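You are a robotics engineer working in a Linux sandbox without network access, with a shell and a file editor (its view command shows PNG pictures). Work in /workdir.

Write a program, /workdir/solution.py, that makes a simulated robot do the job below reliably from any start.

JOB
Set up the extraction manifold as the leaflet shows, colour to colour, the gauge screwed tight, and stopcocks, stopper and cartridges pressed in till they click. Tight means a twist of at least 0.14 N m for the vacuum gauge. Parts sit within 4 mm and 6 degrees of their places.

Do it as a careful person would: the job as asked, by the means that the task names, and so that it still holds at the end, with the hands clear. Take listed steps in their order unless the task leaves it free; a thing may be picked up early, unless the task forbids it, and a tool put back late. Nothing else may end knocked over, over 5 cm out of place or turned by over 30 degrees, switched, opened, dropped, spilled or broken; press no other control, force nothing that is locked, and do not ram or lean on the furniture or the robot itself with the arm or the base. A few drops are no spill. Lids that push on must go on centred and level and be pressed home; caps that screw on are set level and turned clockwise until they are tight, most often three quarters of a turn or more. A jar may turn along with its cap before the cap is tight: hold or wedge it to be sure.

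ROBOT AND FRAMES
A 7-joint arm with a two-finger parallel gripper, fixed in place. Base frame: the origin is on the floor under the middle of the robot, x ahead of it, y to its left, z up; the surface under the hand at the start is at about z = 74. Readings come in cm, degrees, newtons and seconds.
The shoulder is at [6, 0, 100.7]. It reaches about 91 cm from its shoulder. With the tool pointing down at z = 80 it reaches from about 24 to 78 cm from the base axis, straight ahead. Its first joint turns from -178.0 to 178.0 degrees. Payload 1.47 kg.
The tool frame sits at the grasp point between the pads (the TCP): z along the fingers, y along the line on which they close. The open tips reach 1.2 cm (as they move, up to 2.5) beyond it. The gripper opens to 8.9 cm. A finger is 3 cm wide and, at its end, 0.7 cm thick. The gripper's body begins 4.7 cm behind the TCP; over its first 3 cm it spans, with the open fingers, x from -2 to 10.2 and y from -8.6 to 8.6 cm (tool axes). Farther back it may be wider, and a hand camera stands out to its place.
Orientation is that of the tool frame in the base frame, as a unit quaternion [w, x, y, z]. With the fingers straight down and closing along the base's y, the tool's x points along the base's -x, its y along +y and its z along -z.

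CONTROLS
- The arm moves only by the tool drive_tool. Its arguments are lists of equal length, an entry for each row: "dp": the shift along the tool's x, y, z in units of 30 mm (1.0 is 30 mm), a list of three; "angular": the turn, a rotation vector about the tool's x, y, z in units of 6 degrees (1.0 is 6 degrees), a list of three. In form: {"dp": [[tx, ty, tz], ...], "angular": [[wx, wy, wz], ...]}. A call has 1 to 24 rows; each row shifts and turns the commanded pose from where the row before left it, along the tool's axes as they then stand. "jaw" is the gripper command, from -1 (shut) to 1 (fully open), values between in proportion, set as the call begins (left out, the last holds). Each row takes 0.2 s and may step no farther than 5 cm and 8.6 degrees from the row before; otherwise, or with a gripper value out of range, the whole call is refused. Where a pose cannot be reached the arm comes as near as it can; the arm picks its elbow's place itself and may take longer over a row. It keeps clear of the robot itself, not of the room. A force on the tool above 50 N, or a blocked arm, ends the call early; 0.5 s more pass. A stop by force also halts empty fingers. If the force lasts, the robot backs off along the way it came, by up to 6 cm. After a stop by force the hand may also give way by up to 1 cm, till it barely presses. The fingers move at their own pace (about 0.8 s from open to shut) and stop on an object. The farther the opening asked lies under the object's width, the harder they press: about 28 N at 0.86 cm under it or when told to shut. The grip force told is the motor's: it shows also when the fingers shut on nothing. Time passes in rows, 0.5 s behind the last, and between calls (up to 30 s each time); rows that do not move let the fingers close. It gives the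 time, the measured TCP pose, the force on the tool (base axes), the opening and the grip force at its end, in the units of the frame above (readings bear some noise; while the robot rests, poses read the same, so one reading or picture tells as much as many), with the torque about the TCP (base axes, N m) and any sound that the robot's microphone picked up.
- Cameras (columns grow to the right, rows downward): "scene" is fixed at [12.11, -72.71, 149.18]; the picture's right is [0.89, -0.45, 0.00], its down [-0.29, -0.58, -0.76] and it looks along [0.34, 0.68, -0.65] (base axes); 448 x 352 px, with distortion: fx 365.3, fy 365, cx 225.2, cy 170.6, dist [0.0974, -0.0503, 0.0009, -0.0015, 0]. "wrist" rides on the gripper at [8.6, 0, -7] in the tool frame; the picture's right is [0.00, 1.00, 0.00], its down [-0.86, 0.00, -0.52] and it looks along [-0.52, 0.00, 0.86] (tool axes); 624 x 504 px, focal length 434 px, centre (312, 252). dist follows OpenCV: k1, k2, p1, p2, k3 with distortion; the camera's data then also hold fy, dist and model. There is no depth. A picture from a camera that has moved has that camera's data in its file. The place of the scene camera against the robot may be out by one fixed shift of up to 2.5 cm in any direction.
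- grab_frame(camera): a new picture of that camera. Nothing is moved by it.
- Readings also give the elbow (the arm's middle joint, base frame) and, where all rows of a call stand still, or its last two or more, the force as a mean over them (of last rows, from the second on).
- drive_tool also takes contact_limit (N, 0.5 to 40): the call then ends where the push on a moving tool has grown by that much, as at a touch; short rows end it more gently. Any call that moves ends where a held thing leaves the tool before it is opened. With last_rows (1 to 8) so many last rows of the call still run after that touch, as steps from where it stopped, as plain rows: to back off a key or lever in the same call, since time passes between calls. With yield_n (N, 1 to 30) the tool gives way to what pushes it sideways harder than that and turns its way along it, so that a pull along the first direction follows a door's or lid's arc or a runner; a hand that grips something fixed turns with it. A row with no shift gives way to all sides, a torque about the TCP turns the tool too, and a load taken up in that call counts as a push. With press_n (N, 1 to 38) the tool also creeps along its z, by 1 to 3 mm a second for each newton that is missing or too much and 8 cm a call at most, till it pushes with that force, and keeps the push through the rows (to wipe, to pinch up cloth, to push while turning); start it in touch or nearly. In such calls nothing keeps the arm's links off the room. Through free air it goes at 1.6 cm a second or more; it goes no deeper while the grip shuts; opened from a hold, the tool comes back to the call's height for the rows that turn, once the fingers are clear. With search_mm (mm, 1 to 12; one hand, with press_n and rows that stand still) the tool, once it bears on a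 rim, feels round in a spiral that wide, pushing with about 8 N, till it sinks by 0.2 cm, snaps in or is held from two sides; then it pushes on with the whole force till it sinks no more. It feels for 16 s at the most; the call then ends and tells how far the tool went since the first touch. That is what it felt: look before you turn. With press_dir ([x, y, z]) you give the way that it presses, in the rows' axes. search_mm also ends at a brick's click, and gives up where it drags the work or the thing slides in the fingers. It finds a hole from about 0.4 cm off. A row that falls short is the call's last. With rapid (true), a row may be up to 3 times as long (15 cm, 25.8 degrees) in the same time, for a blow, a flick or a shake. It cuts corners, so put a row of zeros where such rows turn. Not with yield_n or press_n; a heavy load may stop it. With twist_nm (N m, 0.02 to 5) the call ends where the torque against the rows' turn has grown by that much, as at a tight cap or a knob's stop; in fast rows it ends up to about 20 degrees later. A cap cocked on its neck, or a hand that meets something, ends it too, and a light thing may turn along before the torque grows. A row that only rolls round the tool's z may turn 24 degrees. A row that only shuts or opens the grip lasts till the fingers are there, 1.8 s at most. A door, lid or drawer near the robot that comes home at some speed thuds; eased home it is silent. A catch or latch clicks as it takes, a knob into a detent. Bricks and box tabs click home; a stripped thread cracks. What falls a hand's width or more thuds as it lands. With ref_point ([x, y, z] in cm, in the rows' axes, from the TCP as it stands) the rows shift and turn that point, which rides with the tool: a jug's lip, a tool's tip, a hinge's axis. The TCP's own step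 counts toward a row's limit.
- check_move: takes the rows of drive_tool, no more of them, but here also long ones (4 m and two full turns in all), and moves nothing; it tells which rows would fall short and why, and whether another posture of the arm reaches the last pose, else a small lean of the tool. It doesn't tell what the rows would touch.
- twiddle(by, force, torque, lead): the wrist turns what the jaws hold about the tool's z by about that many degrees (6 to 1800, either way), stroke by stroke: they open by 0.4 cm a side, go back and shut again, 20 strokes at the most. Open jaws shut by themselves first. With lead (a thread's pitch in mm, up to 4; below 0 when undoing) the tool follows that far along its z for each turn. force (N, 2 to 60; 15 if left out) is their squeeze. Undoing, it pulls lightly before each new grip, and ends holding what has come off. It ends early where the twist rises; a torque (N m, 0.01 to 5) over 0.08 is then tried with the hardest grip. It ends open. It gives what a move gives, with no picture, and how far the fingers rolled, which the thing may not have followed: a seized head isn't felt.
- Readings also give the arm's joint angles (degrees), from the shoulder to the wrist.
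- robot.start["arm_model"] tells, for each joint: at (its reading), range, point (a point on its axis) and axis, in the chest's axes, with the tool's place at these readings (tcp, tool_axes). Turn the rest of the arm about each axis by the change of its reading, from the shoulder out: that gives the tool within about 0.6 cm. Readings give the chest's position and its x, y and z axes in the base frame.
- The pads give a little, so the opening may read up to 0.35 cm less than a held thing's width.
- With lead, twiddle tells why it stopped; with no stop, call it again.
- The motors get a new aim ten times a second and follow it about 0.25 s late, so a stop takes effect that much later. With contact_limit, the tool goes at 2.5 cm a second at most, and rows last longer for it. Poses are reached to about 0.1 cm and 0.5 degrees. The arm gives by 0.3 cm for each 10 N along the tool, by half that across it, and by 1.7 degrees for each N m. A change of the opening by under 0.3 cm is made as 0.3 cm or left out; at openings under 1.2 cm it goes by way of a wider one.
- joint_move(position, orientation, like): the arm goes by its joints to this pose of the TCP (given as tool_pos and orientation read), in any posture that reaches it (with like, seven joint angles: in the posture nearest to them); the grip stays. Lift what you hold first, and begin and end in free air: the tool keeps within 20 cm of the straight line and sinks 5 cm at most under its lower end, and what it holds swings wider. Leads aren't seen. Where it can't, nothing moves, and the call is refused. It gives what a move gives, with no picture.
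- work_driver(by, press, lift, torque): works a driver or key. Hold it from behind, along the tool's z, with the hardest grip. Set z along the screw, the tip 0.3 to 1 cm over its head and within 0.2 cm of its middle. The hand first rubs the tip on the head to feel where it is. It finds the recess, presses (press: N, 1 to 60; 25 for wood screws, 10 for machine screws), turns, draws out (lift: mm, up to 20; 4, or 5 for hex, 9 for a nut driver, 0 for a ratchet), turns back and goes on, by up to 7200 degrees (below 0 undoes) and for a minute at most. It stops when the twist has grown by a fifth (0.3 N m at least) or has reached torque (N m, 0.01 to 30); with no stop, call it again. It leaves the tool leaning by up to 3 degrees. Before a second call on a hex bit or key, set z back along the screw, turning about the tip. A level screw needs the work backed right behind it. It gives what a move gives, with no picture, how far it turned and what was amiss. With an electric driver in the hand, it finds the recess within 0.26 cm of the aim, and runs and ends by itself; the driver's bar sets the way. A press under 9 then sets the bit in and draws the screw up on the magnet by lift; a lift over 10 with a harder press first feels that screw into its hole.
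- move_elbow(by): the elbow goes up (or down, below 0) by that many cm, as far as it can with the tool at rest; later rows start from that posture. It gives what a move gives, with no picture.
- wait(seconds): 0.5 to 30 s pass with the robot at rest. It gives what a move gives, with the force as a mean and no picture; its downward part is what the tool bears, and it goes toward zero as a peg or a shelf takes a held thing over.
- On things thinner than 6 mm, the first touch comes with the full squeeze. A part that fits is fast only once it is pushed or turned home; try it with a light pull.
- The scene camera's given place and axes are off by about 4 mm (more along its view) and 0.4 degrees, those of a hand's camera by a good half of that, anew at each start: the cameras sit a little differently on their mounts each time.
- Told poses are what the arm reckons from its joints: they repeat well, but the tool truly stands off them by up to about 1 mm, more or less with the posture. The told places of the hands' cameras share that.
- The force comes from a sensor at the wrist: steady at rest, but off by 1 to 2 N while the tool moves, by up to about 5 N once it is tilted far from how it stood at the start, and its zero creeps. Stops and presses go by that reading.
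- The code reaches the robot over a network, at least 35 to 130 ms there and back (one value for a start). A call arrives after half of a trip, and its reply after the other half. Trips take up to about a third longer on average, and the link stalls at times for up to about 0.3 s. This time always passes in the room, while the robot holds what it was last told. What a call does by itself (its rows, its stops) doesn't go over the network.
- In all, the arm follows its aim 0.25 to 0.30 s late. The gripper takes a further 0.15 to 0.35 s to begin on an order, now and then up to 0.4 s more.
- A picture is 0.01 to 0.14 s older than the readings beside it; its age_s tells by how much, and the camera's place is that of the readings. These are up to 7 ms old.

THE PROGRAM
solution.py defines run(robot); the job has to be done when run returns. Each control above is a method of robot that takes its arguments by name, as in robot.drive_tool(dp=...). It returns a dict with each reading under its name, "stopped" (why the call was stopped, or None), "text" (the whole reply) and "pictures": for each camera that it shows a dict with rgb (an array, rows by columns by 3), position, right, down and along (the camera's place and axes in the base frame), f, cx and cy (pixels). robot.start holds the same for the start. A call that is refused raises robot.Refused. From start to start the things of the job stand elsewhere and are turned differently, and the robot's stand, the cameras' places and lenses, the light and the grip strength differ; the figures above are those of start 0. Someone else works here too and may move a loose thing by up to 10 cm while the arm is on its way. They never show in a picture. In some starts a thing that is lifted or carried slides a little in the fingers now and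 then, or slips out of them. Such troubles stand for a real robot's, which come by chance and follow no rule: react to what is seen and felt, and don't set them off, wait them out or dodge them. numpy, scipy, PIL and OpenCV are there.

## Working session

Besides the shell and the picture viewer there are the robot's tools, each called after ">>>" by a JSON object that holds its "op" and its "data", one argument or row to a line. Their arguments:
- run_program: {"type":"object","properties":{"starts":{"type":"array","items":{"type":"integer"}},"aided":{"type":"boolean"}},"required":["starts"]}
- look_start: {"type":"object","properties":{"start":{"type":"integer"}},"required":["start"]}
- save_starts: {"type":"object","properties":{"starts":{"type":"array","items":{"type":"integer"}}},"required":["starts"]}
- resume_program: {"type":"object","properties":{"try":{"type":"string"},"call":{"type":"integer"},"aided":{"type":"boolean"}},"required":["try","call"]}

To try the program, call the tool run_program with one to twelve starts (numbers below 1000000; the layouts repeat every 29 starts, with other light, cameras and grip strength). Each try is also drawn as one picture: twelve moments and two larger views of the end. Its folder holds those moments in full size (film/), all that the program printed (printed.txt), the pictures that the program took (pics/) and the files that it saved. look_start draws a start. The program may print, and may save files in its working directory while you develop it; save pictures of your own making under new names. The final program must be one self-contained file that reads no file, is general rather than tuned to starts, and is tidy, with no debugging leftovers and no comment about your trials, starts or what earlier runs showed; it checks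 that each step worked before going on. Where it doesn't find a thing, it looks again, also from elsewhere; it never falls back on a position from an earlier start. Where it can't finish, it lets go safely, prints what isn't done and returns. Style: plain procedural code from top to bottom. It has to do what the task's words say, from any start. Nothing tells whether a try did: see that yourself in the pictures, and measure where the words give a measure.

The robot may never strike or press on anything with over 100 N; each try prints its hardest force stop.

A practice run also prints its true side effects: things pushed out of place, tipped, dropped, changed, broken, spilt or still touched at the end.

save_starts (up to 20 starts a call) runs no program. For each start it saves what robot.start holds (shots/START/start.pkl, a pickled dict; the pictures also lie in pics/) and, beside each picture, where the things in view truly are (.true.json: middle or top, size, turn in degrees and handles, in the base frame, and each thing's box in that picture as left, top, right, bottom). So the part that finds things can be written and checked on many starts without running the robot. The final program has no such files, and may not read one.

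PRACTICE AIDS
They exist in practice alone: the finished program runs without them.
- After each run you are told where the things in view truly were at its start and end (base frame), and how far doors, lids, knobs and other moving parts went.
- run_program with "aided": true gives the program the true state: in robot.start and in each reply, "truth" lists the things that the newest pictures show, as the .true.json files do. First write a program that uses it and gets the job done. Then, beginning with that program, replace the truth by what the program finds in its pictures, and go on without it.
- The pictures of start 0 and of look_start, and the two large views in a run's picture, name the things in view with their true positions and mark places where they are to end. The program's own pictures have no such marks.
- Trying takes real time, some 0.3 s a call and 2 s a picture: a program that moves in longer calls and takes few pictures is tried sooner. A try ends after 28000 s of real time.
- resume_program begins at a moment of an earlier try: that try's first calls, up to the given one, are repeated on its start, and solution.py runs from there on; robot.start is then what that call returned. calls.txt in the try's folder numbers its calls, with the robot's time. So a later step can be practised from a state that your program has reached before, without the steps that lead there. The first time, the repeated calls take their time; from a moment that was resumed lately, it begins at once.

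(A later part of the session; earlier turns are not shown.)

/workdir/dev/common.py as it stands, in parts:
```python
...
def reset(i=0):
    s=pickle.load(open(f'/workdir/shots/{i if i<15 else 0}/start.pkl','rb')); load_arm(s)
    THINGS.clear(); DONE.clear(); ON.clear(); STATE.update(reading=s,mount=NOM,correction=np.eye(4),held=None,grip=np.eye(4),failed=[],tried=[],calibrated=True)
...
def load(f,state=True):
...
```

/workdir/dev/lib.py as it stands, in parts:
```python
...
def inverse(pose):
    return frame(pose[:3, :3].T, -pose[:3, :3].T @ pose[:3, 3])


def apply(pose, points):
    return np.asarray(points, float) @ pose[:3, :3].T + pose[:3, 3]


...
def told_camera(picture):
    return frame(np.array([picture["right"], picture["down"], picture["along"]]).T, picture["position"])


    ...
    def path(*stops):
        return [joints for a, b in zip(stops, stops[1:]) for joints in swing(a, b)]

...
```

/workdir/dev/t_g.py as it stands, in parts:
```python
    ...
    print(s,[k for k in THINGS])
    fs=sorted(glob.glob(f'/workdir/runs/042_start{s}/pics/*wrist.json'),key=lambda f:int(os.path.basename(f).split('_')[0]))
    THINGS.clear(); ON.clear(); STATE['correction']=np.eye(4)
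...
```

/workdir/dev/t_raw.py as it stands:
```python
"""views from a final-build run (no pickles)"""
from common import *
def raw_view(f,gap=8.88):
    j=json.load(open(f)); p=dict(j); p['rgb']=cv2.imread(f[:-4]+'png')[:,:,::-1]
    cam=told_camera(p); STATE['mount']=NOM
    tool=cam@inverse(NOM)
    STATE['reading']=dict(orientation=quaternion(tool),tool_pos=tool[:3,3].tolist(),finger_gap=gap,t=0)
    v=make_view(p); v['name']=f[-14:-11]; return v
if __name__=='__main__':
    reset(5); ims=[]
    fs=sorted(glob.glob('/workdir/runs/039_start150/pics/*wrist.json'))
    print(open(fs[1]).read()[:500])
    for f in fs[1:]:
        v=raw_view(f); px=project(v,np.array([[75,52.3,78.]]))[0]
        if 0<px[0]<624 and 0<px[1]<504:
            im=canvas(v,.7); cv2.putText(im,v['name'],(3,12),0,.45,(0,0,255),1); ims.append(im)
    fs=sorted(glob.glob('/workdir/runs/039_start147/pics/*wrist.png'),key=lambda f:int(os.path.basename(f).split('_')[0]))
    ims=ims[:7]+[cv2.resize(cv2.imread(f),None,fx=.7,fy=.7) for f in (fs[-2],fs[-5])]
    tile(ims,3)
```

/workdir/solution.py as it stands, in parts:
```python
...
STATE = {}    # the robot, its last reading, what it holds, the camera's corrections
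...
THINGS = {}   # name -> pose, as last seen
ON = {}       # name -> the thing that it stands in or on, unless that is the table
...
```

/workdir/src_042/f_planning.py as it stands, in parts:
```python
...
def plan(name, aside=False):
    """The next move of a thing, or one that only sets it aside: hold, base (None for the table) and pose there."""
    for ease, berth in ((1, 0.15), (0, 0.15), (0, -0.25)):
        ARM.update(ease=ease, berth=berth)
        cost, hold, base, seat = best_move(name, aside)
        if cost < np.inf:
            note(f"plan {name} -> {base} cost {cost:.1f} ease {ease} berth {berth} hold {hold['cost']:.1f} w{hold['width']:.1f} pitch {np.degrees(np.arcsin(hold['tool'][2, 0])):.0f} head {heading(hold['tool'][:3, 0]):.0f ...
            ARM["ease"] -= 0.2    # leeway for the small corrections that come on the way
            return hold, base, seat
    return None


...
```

View /workdir/v/g.png

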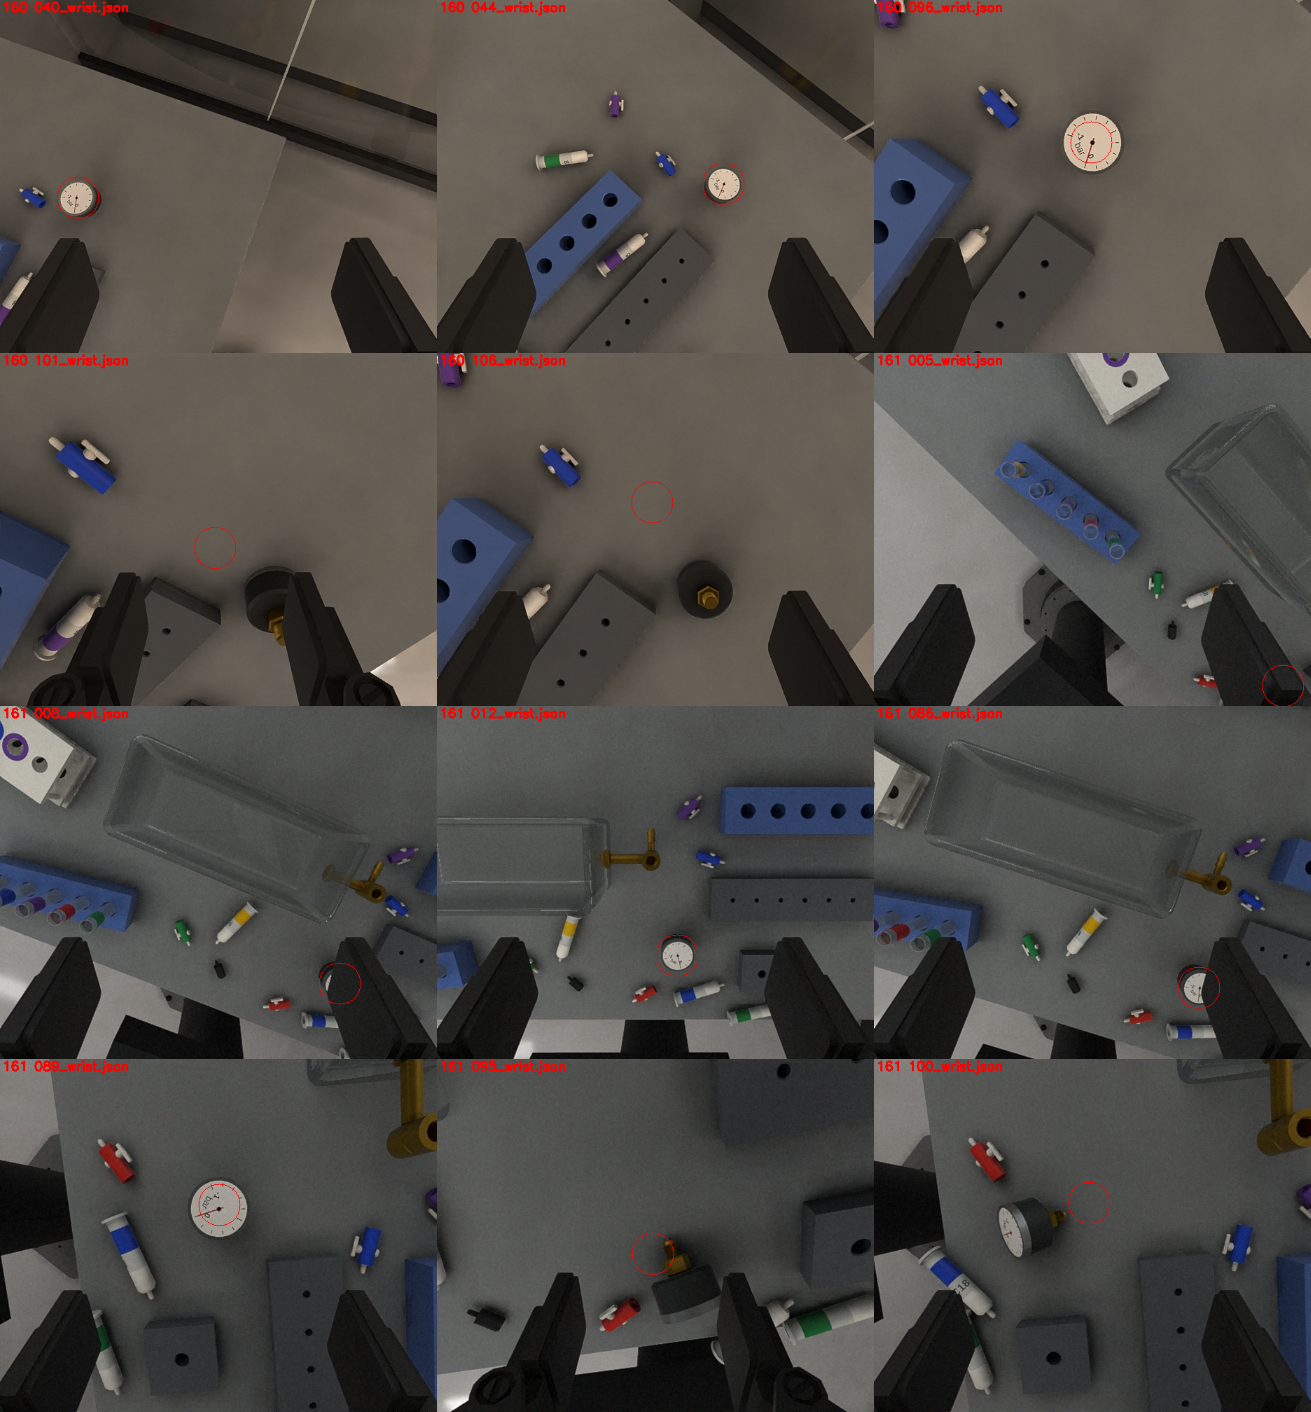

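```bash
cd /workdir && sed -n '9,29p;67,73p;91,141p;161,196p;231,252p' src/g_handling.py | grep -v DBG; grep -n "def at_rest" -A22 src/*.py | cut -d- -f3- | cut -c1-150; grep -n "def is_home" -A6 src/*.py | cut -c1-170; awk '{print substr($0,1,170)}' runs/042_start156/calls.txt | awk '$0~/./' | sed -n '1,2p'; grep -n -E "^ *[0-9]+" runs/042_start156/calls.txt | sed -n '380,384p' | cut -c1-200
```

```text
def rise(height):
    if not glide(shift(Z * height) @ tool_pose(), 0.6, contact_limit=12):
        raise RuntimeError("the hand met something as it rose")


def lower(goal, mouth=0.0):
    """Go straight down to a little under a pose till something is felt, slowly at the mouth and at the end."""
    height, poses = (tool_pose() - goal)[2, 3], []
    while height > -0.35:
        height -= 0.06 if height < 0.7 or abs(height - mouth) < 0.55 else 0.3
        poses.append(shift(Z * height) @ goal)
    return not follow(poses, contact_limit=3)


def press(force, rows=6):
    """Push straight down with this force, giving way to the sides."""
    order("drive_tool", dp=STILL * rows, angular=STILL * rows, press_n=force, yield_n=2,
          press_dir=(-tool_pose()[2, :3]).tolist())


def let_go(base):
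    name, STATE["held"] = STATE["held"], None
    if base:
        ON[name] = base
    set_jaws(STATE["width"] + LOOSE)
    rise(5)

def line_up(name, base, seat):
    """Bring the held part over its seat, and measure both with the hand turned as it will be."""
    def hover():
        return shift(Z * (depth_in(name, base) + 1.5)) @ THINGS[base] @ seat @ inverse(STATE["grip"])

    def lookout(higher):
        """The nearest pose, if there is one, that shows the seat's mouth from this much over the hovering one."""
        mouth, boxes = apply(THINGS[base] @ seat, Z * (depth_in(name, base) - length)), surroundings()
        poses = [viewpoint(mouth, distance, frame(hover()[:3, :3]), 20) for distance in (16, 19, 22, 26, 30, 35)]
        return [pose for pose in poses if (pose - hover())[2, 3] > higher and room_at(boxes, pose) > 1.5][:1]

    if base == "tank":
        dial = THINGS["gauge"]
        view = look_at("gauge", dial[:3, 3], 24)
        in_view = np.isfinite(read(view, "light", apply(dial, circle(0, 0, 2))[None])).all()
        if in_view and (not measure([view], "gauge") or apart(dial, THINGS["gauge"]) > 0.4):
            raise RuntimeError("the tank was not where it had been")
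        travel(hover())
        measure([look()], name)
        return travel(hover())
    length, guide = PARTS[kind_of(name)][2], guide_to(base)
    if root_of(base) == "tank":    # someone may have moved the manifold, so look from over its top first
        for pose in lookout(length - depth_in(name, base) + 0.5):
            travel(pose)
            if not measure([look()], guide):
                locate(guide)
    for _ in range(2):
        views = []
        for pose in lookout(-9) + [hover()]:
            travel(pose)
            views.append(look())
        if (kind_of(name), base) == ("stopcock", "lid"):
            check_handle(views[-1], name)
        else:
            measure(views[-1:], name)
        if measure(views, guide) and (base == guide or measure(views, base)):
            return None
        locate(guide)
    raise RuntimeError(f"the {base} could not be measured")


def sink(name, target):
    """Press the held part lightly for as long as it sinks; gives its height over the target."""
    before, height = np.inf, (THINGS[name] - target)[2, 3]
    while 0.15 < height < before - 0.1:
        press(7, min(24, 5 + int(3 * height)))
        before, height = height, (THINGS[name] - target)[2, 3]
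    return height


def insert(name, base, seat):
    """Lower the held part into its seat. Where it meets the rim, try again to each side.

    On the manifold it may also feel round for the hole; the stands are too light for that.
    """
    kind, thread, STATE["clicked"] = kind_of(name), THREAD * (base == "brass"), False
    depth, clicks = depth_in(name, base) - thread, kind in CLICKING and base not in HOLES
    end, inside = -Z * (PARTS[kind][2] if kind in PARTS else 0), min(0.4, depth / 2)
    stride = 0.14 if base == "stopcock stand" else 0.25
    for hop in HOPS[:5] if clicks else HOPS:
        target = shift(Z * thread) @ THINGS[base] @ seat
        goal, tip = target @ inverse(STATE["grip"]), apply(STATE["grip"], end)
        goal = shift(apply(turn(Z, heading(goal[:3, 0])), (*hop, 0)) * stride) @ goal
        settle(shift(Z * (depth + 0.35)) @ goal, tip)
        lower(goal, depth)
        height = (THINGS[name] - target)[2, 3]
        if clicks or kind not in CLICKING or height < depth - 0.12:
            height = sink(name, target)
        if clicks and height > inside:
            order("drive_tool", dp=STILL * 4, angular=STILL * 4, press_n=9, search_mm=2.5,
                  press_dir=(-tool_pose()[2, :3]).tolist())
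            height = sink(name, target)
        if not clicks and height < inside:
            return
        if clicks and (-0.9 < height < depth - 0.2 or STATE["clicked"]):
            if press_till_click(name, (12, 18, 24, 30)) or stands_loose(name, target):
                return
        rise(max(depth + 0.6 - (THINGS[name] - target)[2, 3], 0.5))
        view = look()
        measure([view], name)
        if base != "tank":
            measure([view], guide_to(base), least=0.7)
    raise RuntimeError(f"the {name} would not go into the {base}")

def put(name, base, seat):
    """Set the held thing into a seat of this base, or down on the table; let go, and see how it stands."""
    if base is None:
        seat = site(seat) @ inverse(site(STATE["rest"])) @ STATE["rest"]
        goal = seat @ inverse(STATE["grip"])
        STATE["tried"].append(seat[:3, 3])
        travel(shift(2.5 * Z) @ goal)
        lower(goal)
    else:
        line_up(name, base, seat)
        insert(name, base, seat)
    if base == "brass":
        screw_tight()
    else:
        let_go(base)
    THINGS[name] = THINGS[base] @ seat if base else seat
    if not measure([look()], name) and name not in DONE:
        locate(name)
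    if kind_of(name) in CLICKING and name not in DONE and is_home(name):
        push_home(name)

src/b_things.py:112:def at_rest(name, pose):
    """The nearest pose in which a thing can truly rest: level, and at the height of what bears it."""
    kind, own = kind_of(name), np.eye(4)
    heights = [floor + PARTS[kind][2] for floor in floors(pose[:3, 3]) if name not in ON] if kind in PARTS else [TABLE]
    heights += [THINGS[base][2, 3] + SEATS[kind, kind_of(base)][0] for base in sockets_for(name)]
    if kind in PARTS and lying(pose):
        own, heights = laid(kind) @ turn(Z, heading((inverse(site(pose) @ laid(kind)) @ pose)[:3, 0])), floors()
    floor = min(heights, key=lambda height: abs(height + own[2, 3] - pose[2, 3]))
    return shift(Z * (floor - pose[2, 3])) @ site(pose) @ own


def seats(name, base):
    """The poses in which a part can sit in this base, in the base's frame."""
    kind = kind_of(name)
    if base in HOLES:
        taken = [(inverse(THINGS[base]) @ THINGS[rider])[0, 3] for rider in riders_of(base) if rider != name]
        places = [x for x in HOLES[base][0] if all(abs(x - other) > 1 for other in taken)]
    elif base in ("rack", "lid"):
        places = [PLACES[colour_of(name)]]
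    else:
        places = [GAUGE_PORT[0] * (base == "brass")]
    spins = [0] if base == "tank" else [-90] if (kind, base) == ("stopcock", "lid") else range(0, 360, 15)
    return [level((x, 0, SEATS[kind, kind_of(base)][0]), spin) for x in places for spin in spins]
src/b_things.py:137:def is_home(name):
src/b_things.py-138-    """Whether a part, as last seen, sits in its place."""
src/b_things.py-139-    base = home_of(name)
src/b_things.py-140-    return ON.get(name) == base and apart(THINGS[base] @ seats(name, base)[0], THINGS[name]) < 0.4
src/b_things.py-141-
src/b_things.py-142-
src/b_things.py-143-def is_stray(name):
1 1.7 s joint_move
2 3.3 s joint_move
380:380 665.1 s wait
381:381 665.2 s grab_frame
382:382 667.0 s joint_move
383:383 669.4 s joint_move
384:384 670.4 s wait
```

```bash
cd /workdir/dev && cat > t_g2.py <<'EOF'
from t_raw import *
ims=[]
for s,lay,pt in ((160,15,(38.5,-50.7,76)),(161,16,(33,-4.5,76))):
    reset(lay); THINGS.clear(); ON.clear(); STATE['correction']=np.eye(4)
    fs=sorted(glob.glob(f'/workdir/runs/042_start{s}/pics/*wrist.json'),key=lambda f:int(os.path.basename(f).split('_')[0]))
    n=0
    for f in fs[25:]:
        j=json.load(open(f)); c=told_camera(j); q=apply(inverse(c),np.array(pt,float)); px=q[:2]/q[2]*j['f']+(312,252)
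        if q[2]<38 and 110<px[0]<514 and 90<px[1]<330 and n<(2 if s==160 else 6):
            im=cv2.imread(f[:-4]+'png'); x,y=px.astype(int); im=cv2.resize(im[y-90:y+90,x-110:x+110],None,fx=1.5,fy=1.5); cv2.putText(im,f'{s} '+os.path.basename(f)[:4],(3,16),0,.6,(0,0,255),2); ims.append(im); n+=1
while len(ims)%4: ims.append(ims[0]*0)
cv2.imwrite('/workdir/v/g2.png',np.vstack([np.hstack(ims[i:i+4]) for i in range(0,len(ims),4)]))
EOF
timeout 40 python t_g2.py; cd ..; sed -n 95,102p runs/042_start160/calls.txt; sed -n '232,243p' src/b_things.py; sed -n '/^def laid/,/^def kind_of/p' src/b_things.py | head -32; sed -n '143,165p' src/b_things.py; sed -n '/^def on_table/,/^$/p' src/*.py; sed -n '/^def pushing/,/^def neighbours/p' src/f_planning.py | head -60; sed -n '/^def holds/,/^def rank/p' src/f_planning.py | head -60
```

```text
95 131.9 s joint_move
96 134.1 s joint_move
97 135.6 s joint_move
98 136.7 s wait
99 136.8 s grab_frame
100 138.9 s joint_move
101 140.1 s wait
102 140.2 s grab_frame
    if kind == "gauge":
        return [(("white", 6.0, 14.0, (0, 0, 4.8), 0.4),
                 [("light", circle(0, 4.8, 1.25, 16), circle(0, 4.8, 2.02, 16), 1.7),
                  ("light", circle(0, 4.8, 1.25, 16), circle(0, 4.8, 2.8, 16), 1.25)],
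                 shift((0, 0, 4.8))),
                (("yellow", 1.2, 5.0, (3.5, 0, 2.05), 0.6),
                 [("yellow", np.r_[spots(3.2, [-0.55, 0, 0.55], 2.3), spots([4.0, 4.5], 0, 2.1)]),
                  ("yellow", np.r_[spots([1.2, 5.7], 0, 2.05), spots(4.6, [-1.1, 1.1], 2.05)], False),
                  ("light", *beside([1.0, 1.6, 2.2], 1.6, 3.2, 2.05)[::-1], 1.3),
                  ("light", spots(0.3, [-0.6, 0, 0.6], 4.0), spots(1.4, [-0.6, 0, 0.6], 4.0), 1.3)],
                 laid(kind))]
    if kind == "tank":
def laid(kind):
    """A lying part's pose over its floor, the tip along x."""
    return shift(Z * LYING[kind][0]) @ turn(Y, LYING[kind][1]) @ frame(ACROSS)


def home_of(name):
    """The thing on which a part belongs in the end."""
    return {"gauge": "brass", "rack": "tank", "lid": "tank", "tube": "rack", "stopper": "lid", "stopcock": "lid",
            "cartridge": f"{colour_of(name)} stopcock"}[kind_of(name)]


def sockets_for(name):
    """The things in which a part can sit."""
    return [base for base, pose in THINGS.items() if (kind_of(name), kind_of(base)) in SEATS and not lying(pose)]


def at_rest(name, pose):
    """The nearest pose in which a thing can truly rest: level, and at the height of what bears it."""
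    kind, own = kind_of(name), np.eye(4)
    heights = [floor + PARTS[kind][2] for floor in floors(pose[:3, 3]) if name not in ON] if kind in PARTS else [TABLE]
    heights += [THINGS[base][2, 3] + SEATS[kind, kind_of(base)][0] for base in sockets_for(name)]
    if kind in PARTS and lying(pose):
        own, heights = laid(kind) @ turn(Z, heading((inverse(site(pose) @ laid(kind)) @ pose)[:3, 0])), floors()
    floor = min(heights, key=lambda height: abs(height + own[2, 3] - pose[2, 3]))
    return shift(Z * (floor - pose[2, 3])) @ site(pose) @ own


def seats(name, base):
    """The poses in which a part can sit in this base, in the base's frame."""
    kind = kind_of(name)
    if base in HOLES:
        taken = [(inverse(THINGS[base]) @ THINGS[rider])[0, 3] for rider in riders_of(base) if rider != name]
def is_stray(name):
    """Whether a thing is one of the small parts that roll about, and sits in no socket."""
    return kind_of(name) in CLICKING and name not in ON


def on_table(name):
    """Whether a small part rests on the table itself."""
    return is_stray(name) and apply(THINGS[name], load_points(name))[:, 2].min() < TABLE + 0.8


def mark_fallen(name, into_seat):
    """Note where a lost thing is to be looked for first: in a seat right under it, or on the floor there."""
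    kind, pose = kind_of(name), THINGS[name]
    ON.pop(name, None)
    DONE.discard(name)
    for base in sockets_for(name) * into_seat:
        for seat in seats(name, base):
            if np.linalg.norm((THINGS[base] @ seat - pose)[:2, 3]) < 1.2:
                ON[name], THINGS[name] = base, level((THINGS[base] @ seat)[:3, 3], heading(pose[:3, 0]))
                return
    place = level((*pose[:2, 3], max(floors(pose[:3, 3])) if kind in PARTS else TABLE), heading(site(pose)[:3, 0]))
    THINGS[name] = place @ laid(kind) if kind in PARTS else place

def on_table(name):
    """Whether a small part rests on the table itself."""
    return is_stray(name) and apply(THINGS[name], load_points(name))[:, 2].min() < TABLE + 0.8

def pushing(spin, pitch, roll):
    """The tool's pose with the lowest edge of the shut fingers at the origin."""
    tips = apply(hand(spin, pitch, roll), spots([-1.6, 1.6], [-0.7, 0.7], fingertip(0)))
    return shift(-tips[tips[:, 2] < tips[:, 2].min() + 0.05].mean(0)) @ hand(spin, pitch, roll)


def best_push(name):
    """The best way to push a part with the shut fingertips: its cost, the tool's first pose and the shift.

    The fingers lean only to the side, since they would jam a round part that came under them.
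    """
    ARM.update(ease=0, berth=0.15)
    boxes, best = surroundings(name), (np.inf, None, None)
    up = TABLE + 0.15 - middle(name)[2] if lying(THINGS[name]) else 0
    leans = [*itertools.product((90, 270), (0, 25, 50, -25), [0]),
             *itertools.product((0, 180), [0], range(-50, 51, 10))]
    for (cost, behind, length), lean, aside in itertools.product(
            ways_clear(boxes, name)[:50], leans, (0, 0.3, -0.3, 0.6, -0.6)):
        start, push = behind @ shift((0, aside, up)) @ pushing(*lean), behind[:3, 0] * length
        cost += np.abs(lean[1:]).sum() / 30 + 4 * abs(aside) + 5 * failures(start)
        for share in (0, 1, 0.3, 0.6):
            if cost < best[0]:
                cost += effort(boxes, shift(push * share) @ start, 0, 4 * unit(Z - start[:3, 2])) / 2
        best = min(best, (cost, start, push), key=lambda one: one[0])
    note(f"push {name} cost {best[0]:.1f} {best[2].round(1) if best[0] < 99 else ''} {best[1][:3].round(2).tolist() if best[0] < 99 else ''}")  #DBG
    return best


def neighbours(name):
def holds(name):
    """The ways to take a thing as it now rests, in the frame of its site, the plainest first."""
    kind, pose = kind_of(name), THINGS[name]
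    if kind in FINS:
        top, length, on_faces, on_ends = FINS[kind]
        return [holding(Z * (top - grip), hand(angle + side, pitch), width, cost + abs(pitch) / 15, True)
                for pitch in (0, 12, 24, 36, 48, -12, -24) for side in (0, 180)
                for angle, width, grip, cost in ((90, 1.2, on_faces, 0), (0, length, on_ends, 2))]
    radius, body, length = PARTS[kind]
    if not lying(pose):    # a stopcock that is not held square to its handle twists as it is pressed in
        pitch_0, aside_0 = SLANTS[kind][0]
        point = apply(inverse(site(pose)) @ pose, -Z * FROM_ABOVE[kind])
        return [holding(point + way(angle) * aside, hand(angle, pitch), 2 * radius,
                        abs(pitch - pitch_0) / 5 + abs(aside - aside_0) / 2
                        + 3 * np.sqrt(abs(wrap(angle - 180))) * (kind == "stopcock"), True)
                for pitch, aside in SLANTS[kind] for angle in range(0, 360, 15)]
    low = -Z * (LYING[kind][0] - max(0.1, radius - 1) - 0.1 * (pose[2, 3] > TABLE + 2.5))
    found = [holding(X * FROM_BEHIND[kind] + low, hand(0, pitch), 2 * radius, abs(pitch - 60) / 5, True)
             for pitch in ((60, 52, 66, 45) if body > 4 else (60, 66, 54))]
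    across = 2.05 if kind == "stopcock" and abs(pose[2, 0]) < 0.6 else 2 * radius
    waist = {"stopcock": 2.0, "cartridge": 3.6}.get(kind, body / 2)
    for angle, pitch in itertools.product(range(0, 360, 15), (0, 10, 20, 40, 55, -10, -20, -27, -35)):
        sine, cosine = np.abs(way(angle)[1::-1])
        endwise = length * sine + across * cosine < (across + 3.2 * sine) / max(cosine, 0.01)
        width = length * sine + across * cosine if endwise else (across + 3.2 * sine) / cosine
        cost = abs(pitch) / 20 + 12 * sine * cosine + 3 * endwise
        insets = (0, 1.1, -1.1) if pitch == 0 else (0.2 * np.sign(pitch), 11 / pitch, 21 / pitch)
        alongs = (0,) if endwise or body < 3 else (0, 1, -1) if body < 4 else (0, 1.2, -1.2, 2.2, -2.2)
        found += [holding(X * (length / 2 if endwise else waist + along) + low - inset * way(angle), hand(angle, pitch),
                          width, cost + abs(along) + abs(inset), False)
                  for inset in insets for along in alongs if width < 8]
    return found


def effort(boxes, pose, gap, away):
    """How awkward it is for the hand to be at this pose and to draw away from it; infinite if it cannot."""
    room = np.inf
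    for share in (0, 1, 0.5, 0.2):
        room = min(room, clearance(boxes, shift(away * share) @ pose, gap, low=True))
        if room < -0.05:
            return np.inf
    *_, twist, bend, roll = np.degrees(posture(pose))
    strain = (abs(twist) + abs(roll)) / 120 + np.clip((35 - bend) / 20, 0, 2)
    return 3 * max(0, 0.6 - room) + 0.5 * max(0, 2 - room) + strain


def failures(tool):
    """How often something has gone wrong with the tool at about this pose."""
    return sum(apart(tool, old) < 0.8 and np.linalg.norm(turn_between(tool, old)) < 5 for old in STATE["failed"])


def is_shaky(hold):
    """Whether a hold is one of the last resort: cramped, and with the fingers at a great slant."""
    return hold["cost"] > 8 and abs(hold["tool"][2, 0]) > 0.55


def rate(boxes, pose, hold):
    """The hold on a thing at this pose, with the opening and the way in that suit it best, and its whole cost."""
    tool, best = site(pose) @ hold["tool"], dict(hold, cost=np.inf)
    if clearance(boxes, tool, hold["width"] + 0.6, low=True) < -0.05:
```

View /workdir/v/g2.png

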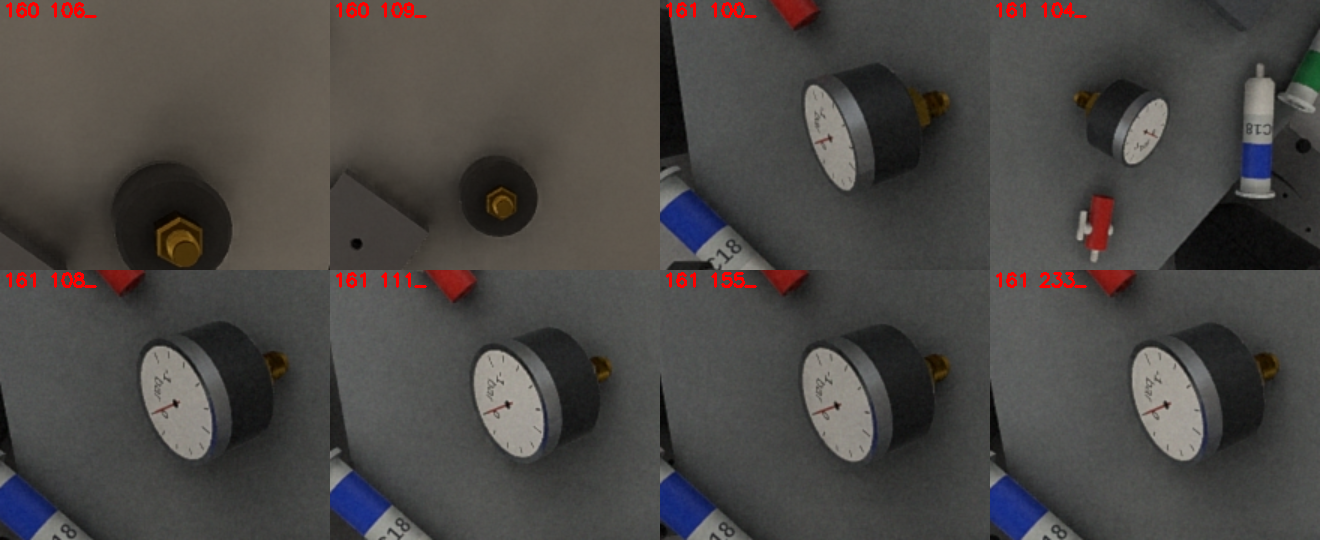

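```bash
cd /workdir && sed -n '/^def lying/,/^def apart/p' src/a_base.py src/b_things.py | head -28; sed -n '/^def site/,/^$/p' src/a_base.py src/b_things.py; sed -n '1,28p' src/f_planning.py; sed -n '30,65p;214,229p' src/g_handling.py | grep -v DBG; grep -n "LYING\|laid(" src/*.py | cut -c1-150; cat dev/resume.py | head -30; sed -n '/^def load_arm/,/^$/p' src/*.py; sed -n '99,112p' runs/042_start161/calls.txt | tr '\n' ';'; sed -n '/^def circle/,/^$/p' src/*.py
```

```text
def lying(pose):
    return abs(pose[2, 2]) < 0.7


def site(pose):
    """The level frame at a thing's origin; where it lies, x points to its tip."""
    return level(pose[:3, 3], heading(-pose[:3, 2] if lying(pose) else pose[:3, 0]))


def floors(point=None, overhang=0.0):
    """The heights of the table and of the flat tops on which a part may lie; or of those under this point."""
    tops = [(THINGS[name], BOXES[name][0]) for name in ("lid", "rack", *HOLES) if name in THINGS]
    return [TABLE] + [pose[2, 3] + box[5] for pose, box in tops
                      if point is None or (np.abs(apply(inverse(pose), point)[:2]) - overhang < box[1:4:2]).all()]


def laid(kind):
    """A lying part's pose over its floor, the tip along x."""
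    return shift(Z * LYING[kind][0]) @ turn(Y, LYING[kind][1]) @ frame(ACROSS)


def home_of(name):
    """The thing on which a part belongs in the end."""
    return {"gauge": "brass", "rack": "tank", "lid": "tank", "tube": "rack", "stopper": "lid", "stopcock": "lid",
            "cartridge": f"{colour_of(name)} stopcock"}[kind_of(name)]


def sockets_for(name):
def site(pose):
    """The level frame at a thing's origin; where it lies, x points to its tip."""
    return level(pose[:3, 3], heading(-pose[:3, 2] if lying(pose) else pose[:3, 0]))



# ---------------------------------------------------------------- choosing how to hold and where to put

# How far the fingers come down a standing part and along a lying one; their pitches and offsets on a standing one.
FROM_ABOVE = {"tube": 2.0, "gauge": 1.9, "stopcock": 0.7, "stopper": 1.3, "cartridge": 4.05}
FROM_BEHIND = {"tube": 2.5, "gauge": 1.4, "stopcock": 0.4, "stopper": 0.45, "cartridge": 2.9}
SLANTS = {"tube": list(itertools.product((0, 10, 20, -10), (0, 0.5, -0.5))),
          "gauge": [(0, 0), (20, 0), (40, 0), (-20, 0)], "stopcock": [(0, 0)], "stopper": [(0, 0)],
          "cartridge": [(-30, 2.15), (-38, 1.75), (-45, 1.4)]}    # these keep beside its flange
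FINS = {"rack": (11.3, 4.0, 2.8, 2.8), "lid": (6.6, 4.4, 1.25, 2.2)}    # height, length, grip on faces and on ends
LOOSE = 0.9    # how far the jaws open to let go


def depth_in(name, base):
    return SEATS[kind_of(name), kind_of(base)][1] if base else 0.0


def holding(point, orientation, width, cost, fitting):
    """A hold that has the fingers' lowest part at this point. A fitting one lets the part be put in its seat."""
    corner = 1.6 * np.sign(np.round(orientation[2, 0], 2))
    return dict(tool=shift(point) @ orientation @ shift((corner, 0, -fingertip(width))),
                width=width, cost=cost, fitting=fitting)


def holds(name):
    """The ways to take a thing as it now rests, in the frame of its site, the plainest first."""
    kind, pose = kind_of(name), THINGS[name]
def grasp(name, hold):
    """Come in over a thing, look once more and close the jaws on it."""
    set_jaws(hold["opening"])
    before = site(THINGS[name])
    STATE["failed"].append(before @ hold["tool"])
    travel(shift(hold["away"]) @ before @ hold["tool"])
    if not measure([look()], name):
        locate(name)
        set_jaws(hold["opening"])
    spun = np.linalg.norm(turn_between(before, site(THINGS[name])))
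    if apart(before, THINGS[name]) > 1 or spun > (40 if name in ON else 20):
        raise RuntimeError(f"the {name} was not where it had been")
    goal = STATE["failed"][-1] = site(THINGS[name]) @ hold["tool"]
    travel(shift(hold["away"]) @ goal)
    glide(shift(0.1 * hold["away"]) @ goal, 0.5, contact_limit=4)
    if hold["fitting"] and lying(THINGS[name]) and name != "gauge" and lower(goal):
        error = Z * np.clip((tool_pose() - goal)[2, 3] + 0.18, -0.2, 0.2)
        THINGS[name], goal = shift(error) @ THINGS[name], shift(error) @ goal
    settle(goal)
    if apart(tool_pose(), goal) > (0.35 if hold["fitting"] else 0.6):
        raise RuntimeError(f"the fingers met something beside the {name}")
    reply = order("drive_tool", dp=STILL, angular=STILL, jaw=-1)
    gap = reply["finger_gap"]
    if reply["stopped"] or gap < 0.5 or hold["fitting"] and not -0.5 < gap - hold["width"] < 0.3:
        set_jaws(hold["opening"])
        raise RuntimeError(f"the fingers did not get a true hold on the {name}")
    error = inverse(tool_pose()) @ goal    # the jaws centre and square the thing; the rest of the error stays
    grip = shift(error[:3, 3] * (1, 0, 1)) @ turn(Y, turn_between(np.eye(4), error)[1]) @ inverse(goal) @ THINGS[name]
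    if hold["fitting"] and kind_of(name) in PARTS:
        lean = np.cross(grip[:3, 2], Y) * np.degrees(grip[1, 2])
        grip = shift(grip[:3, 3] * (1, 0, 1)) @ turn(lean, -1) @ frame(grip[:3, :3])
    STATE.update(held=name, grip=grip, width=max(gap, hold["width"] - 0.2), rest=THINGS[name],
                 source=ON.pop(name, None))

def screw_tight():
    """Turn the gauge till the twist is well over what is asked. If it binds at once, it is askew: undo it."""
    STATE["held"], ON["gauge"], rolled, tight = None, "brass", 0, False
    for _ in range(4):
        if not tight:
            reply = order("twiddle", by=1080, force=15, torque=0.2, lead=1)
            rolled, tight = rolled + reply["fingers rolled"], "rose to the torque" in str(reply["stopped"])
    if tight and rolled < 200 and not STATE["turned"]:
        order("twiddle", by=-rolled - 120, force=25, lead=-1)
        set_jaws(STATE["width"] + LOOSE)
    elif tight:
        DONE.add("gauge")
    STATE["turned"] = True
    rise(5)

src/b_things.py:17:LYING = {"stopcock": (0.6, 0), "stopper": (0.6, 0), "cartridge": (1.05, 2.7),    # the top's height, the axis' dip
src/b_things.py:96:def laid(kind):
src/b_things.py:98:    return shift(Z * LYING[kind][0]) @ turn(Y, LYING[kind][1]) @ frame(ACROSS)
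src/b_things.py:118:        own, heights = laid(kind) @ turn(Z, heading((inverse(site(pose) @ laid(kind)) @ pose)[:3, 0])), floors()
src/b_things.py:164:    THINGS[name] = place @ laid(kind) if kind in PARTS else place
src/b_things.py:210:                 shift(-1.5 * X) @ laid(kind))]
src/b_things.py:218:                 shift(-2.0 * X) @ laid(kind))]
src/b_things.py:223:                 shift(-2.05 * X) @ laid(kind))]
src/b_things.py:231:                 shift(-0.95 * X) @ laid(kind))]
src/b_things.py:242:                 laid(kind))]
src/f_planning.py:42:    low = -Z * (LYING[kind][0] - max(0.1, radius - 1) - 0.1 * (pose[2, 3] > TABLE + 2.5))
src/f_planning.py:136:        here[2] = at_rest(name, rest)[2, 3] - LYING[kind_of(name)][0] - TABLE
"""resume.py run start call body.py : builds solution.py = src + state of that moment + body (defines body())"""
import sys,pickle,base64,subprocess,glob,os
run,st,call,body=sys.argv[1:5]
f=[g for g in sorted(glob.glob(f'/workdir/runs/{int(run):03d}_start{st}/v*.pkl')) if int(g[-8:-4])<=int(call)][-1]
d=pickle.load(open(f,'rb'))
sys.path.insert(0,'/workdir/dev')
from common import *
reset(int(st))
def plain(x):
    if isinstance(x,np.ndarray): return ('arr',x.tolist())
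    if isinstance(x,dict): return {k:plain(v) for k,v in x.items()}
    if isinstance(x,list): return [plain(v) for v in x]
    if isinstance(x,np.generic): return x.item()
    return x
blob=repr(plain(dict(things=d['things'],on=d['on'],done=list(d['done']),state=d['state'],arm=dict(ARM))))
open('/tmp/tail.py','w').write(f'''
def unplain(x):
    if isinstance(x,tuple) and x and x[0]=='arr': return np.array(x[1])
    if isinstance(x,dict): return {{k:unplain(v) for k,v in x.items()}}
    if isinstance(x,list): return [unplain(v) for v in x]
    return x
def run(robot):
    d=unplain({blob})
    THINGS.update(d['things']); ON.update(d['on']); DONE.update(d['done']); STATE.update(d['state']); ARM.update(d['arm'])
    STATE.update(robot=robot,reading=robot.start)
    order("wait",seconds=0.5)
    body()
'''+open(body).read())
subprocess.run([sys.executable,'/workdir/dev/build.py','/tmp/tail.py'])
print(f)
def load_arm(start):
    model = start["arm_model"]
    chest = frame(np.array(start["chest axes"]).T, start["chest position"])
    axes = unit(np.array(model["axis"]) @ chest[:3, :3].T)
    cross = np.array([np.cross(np.eye(3), axis) for axis in axes])
    ARM.update(zero=np.radians(model["at"]), limits=np.radians(model["range"]),
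               points=apply(chest, model["point"]), axes=axes, cross=cross, cross2=cross @ cross,
               tool=chest @ frame(np.array(model["tool_axes"]).T, model["tcp"]), ease=1, berth=0.15)

99 137.6 s joint_move;100 138.7 s wait;101 138.7 s grab_frame;102 140.8 s joint_move;103 141.8 s wait;104 141.9 s grab_frame;105 143.1 s joint_move;106 144.2 s wait;107 144.2 s grab_frame;108 145.7 s joint_move;109 146.7 s wait;110 146.9 s grab_frame;111 148.4 s joint_move;112 150.5 s joint_move;def circle(x, z, radius, count=8):
    return np.array([way(angle) * radius + (x, 0, z) for angle in np.arange(count) * 360 / count])
```

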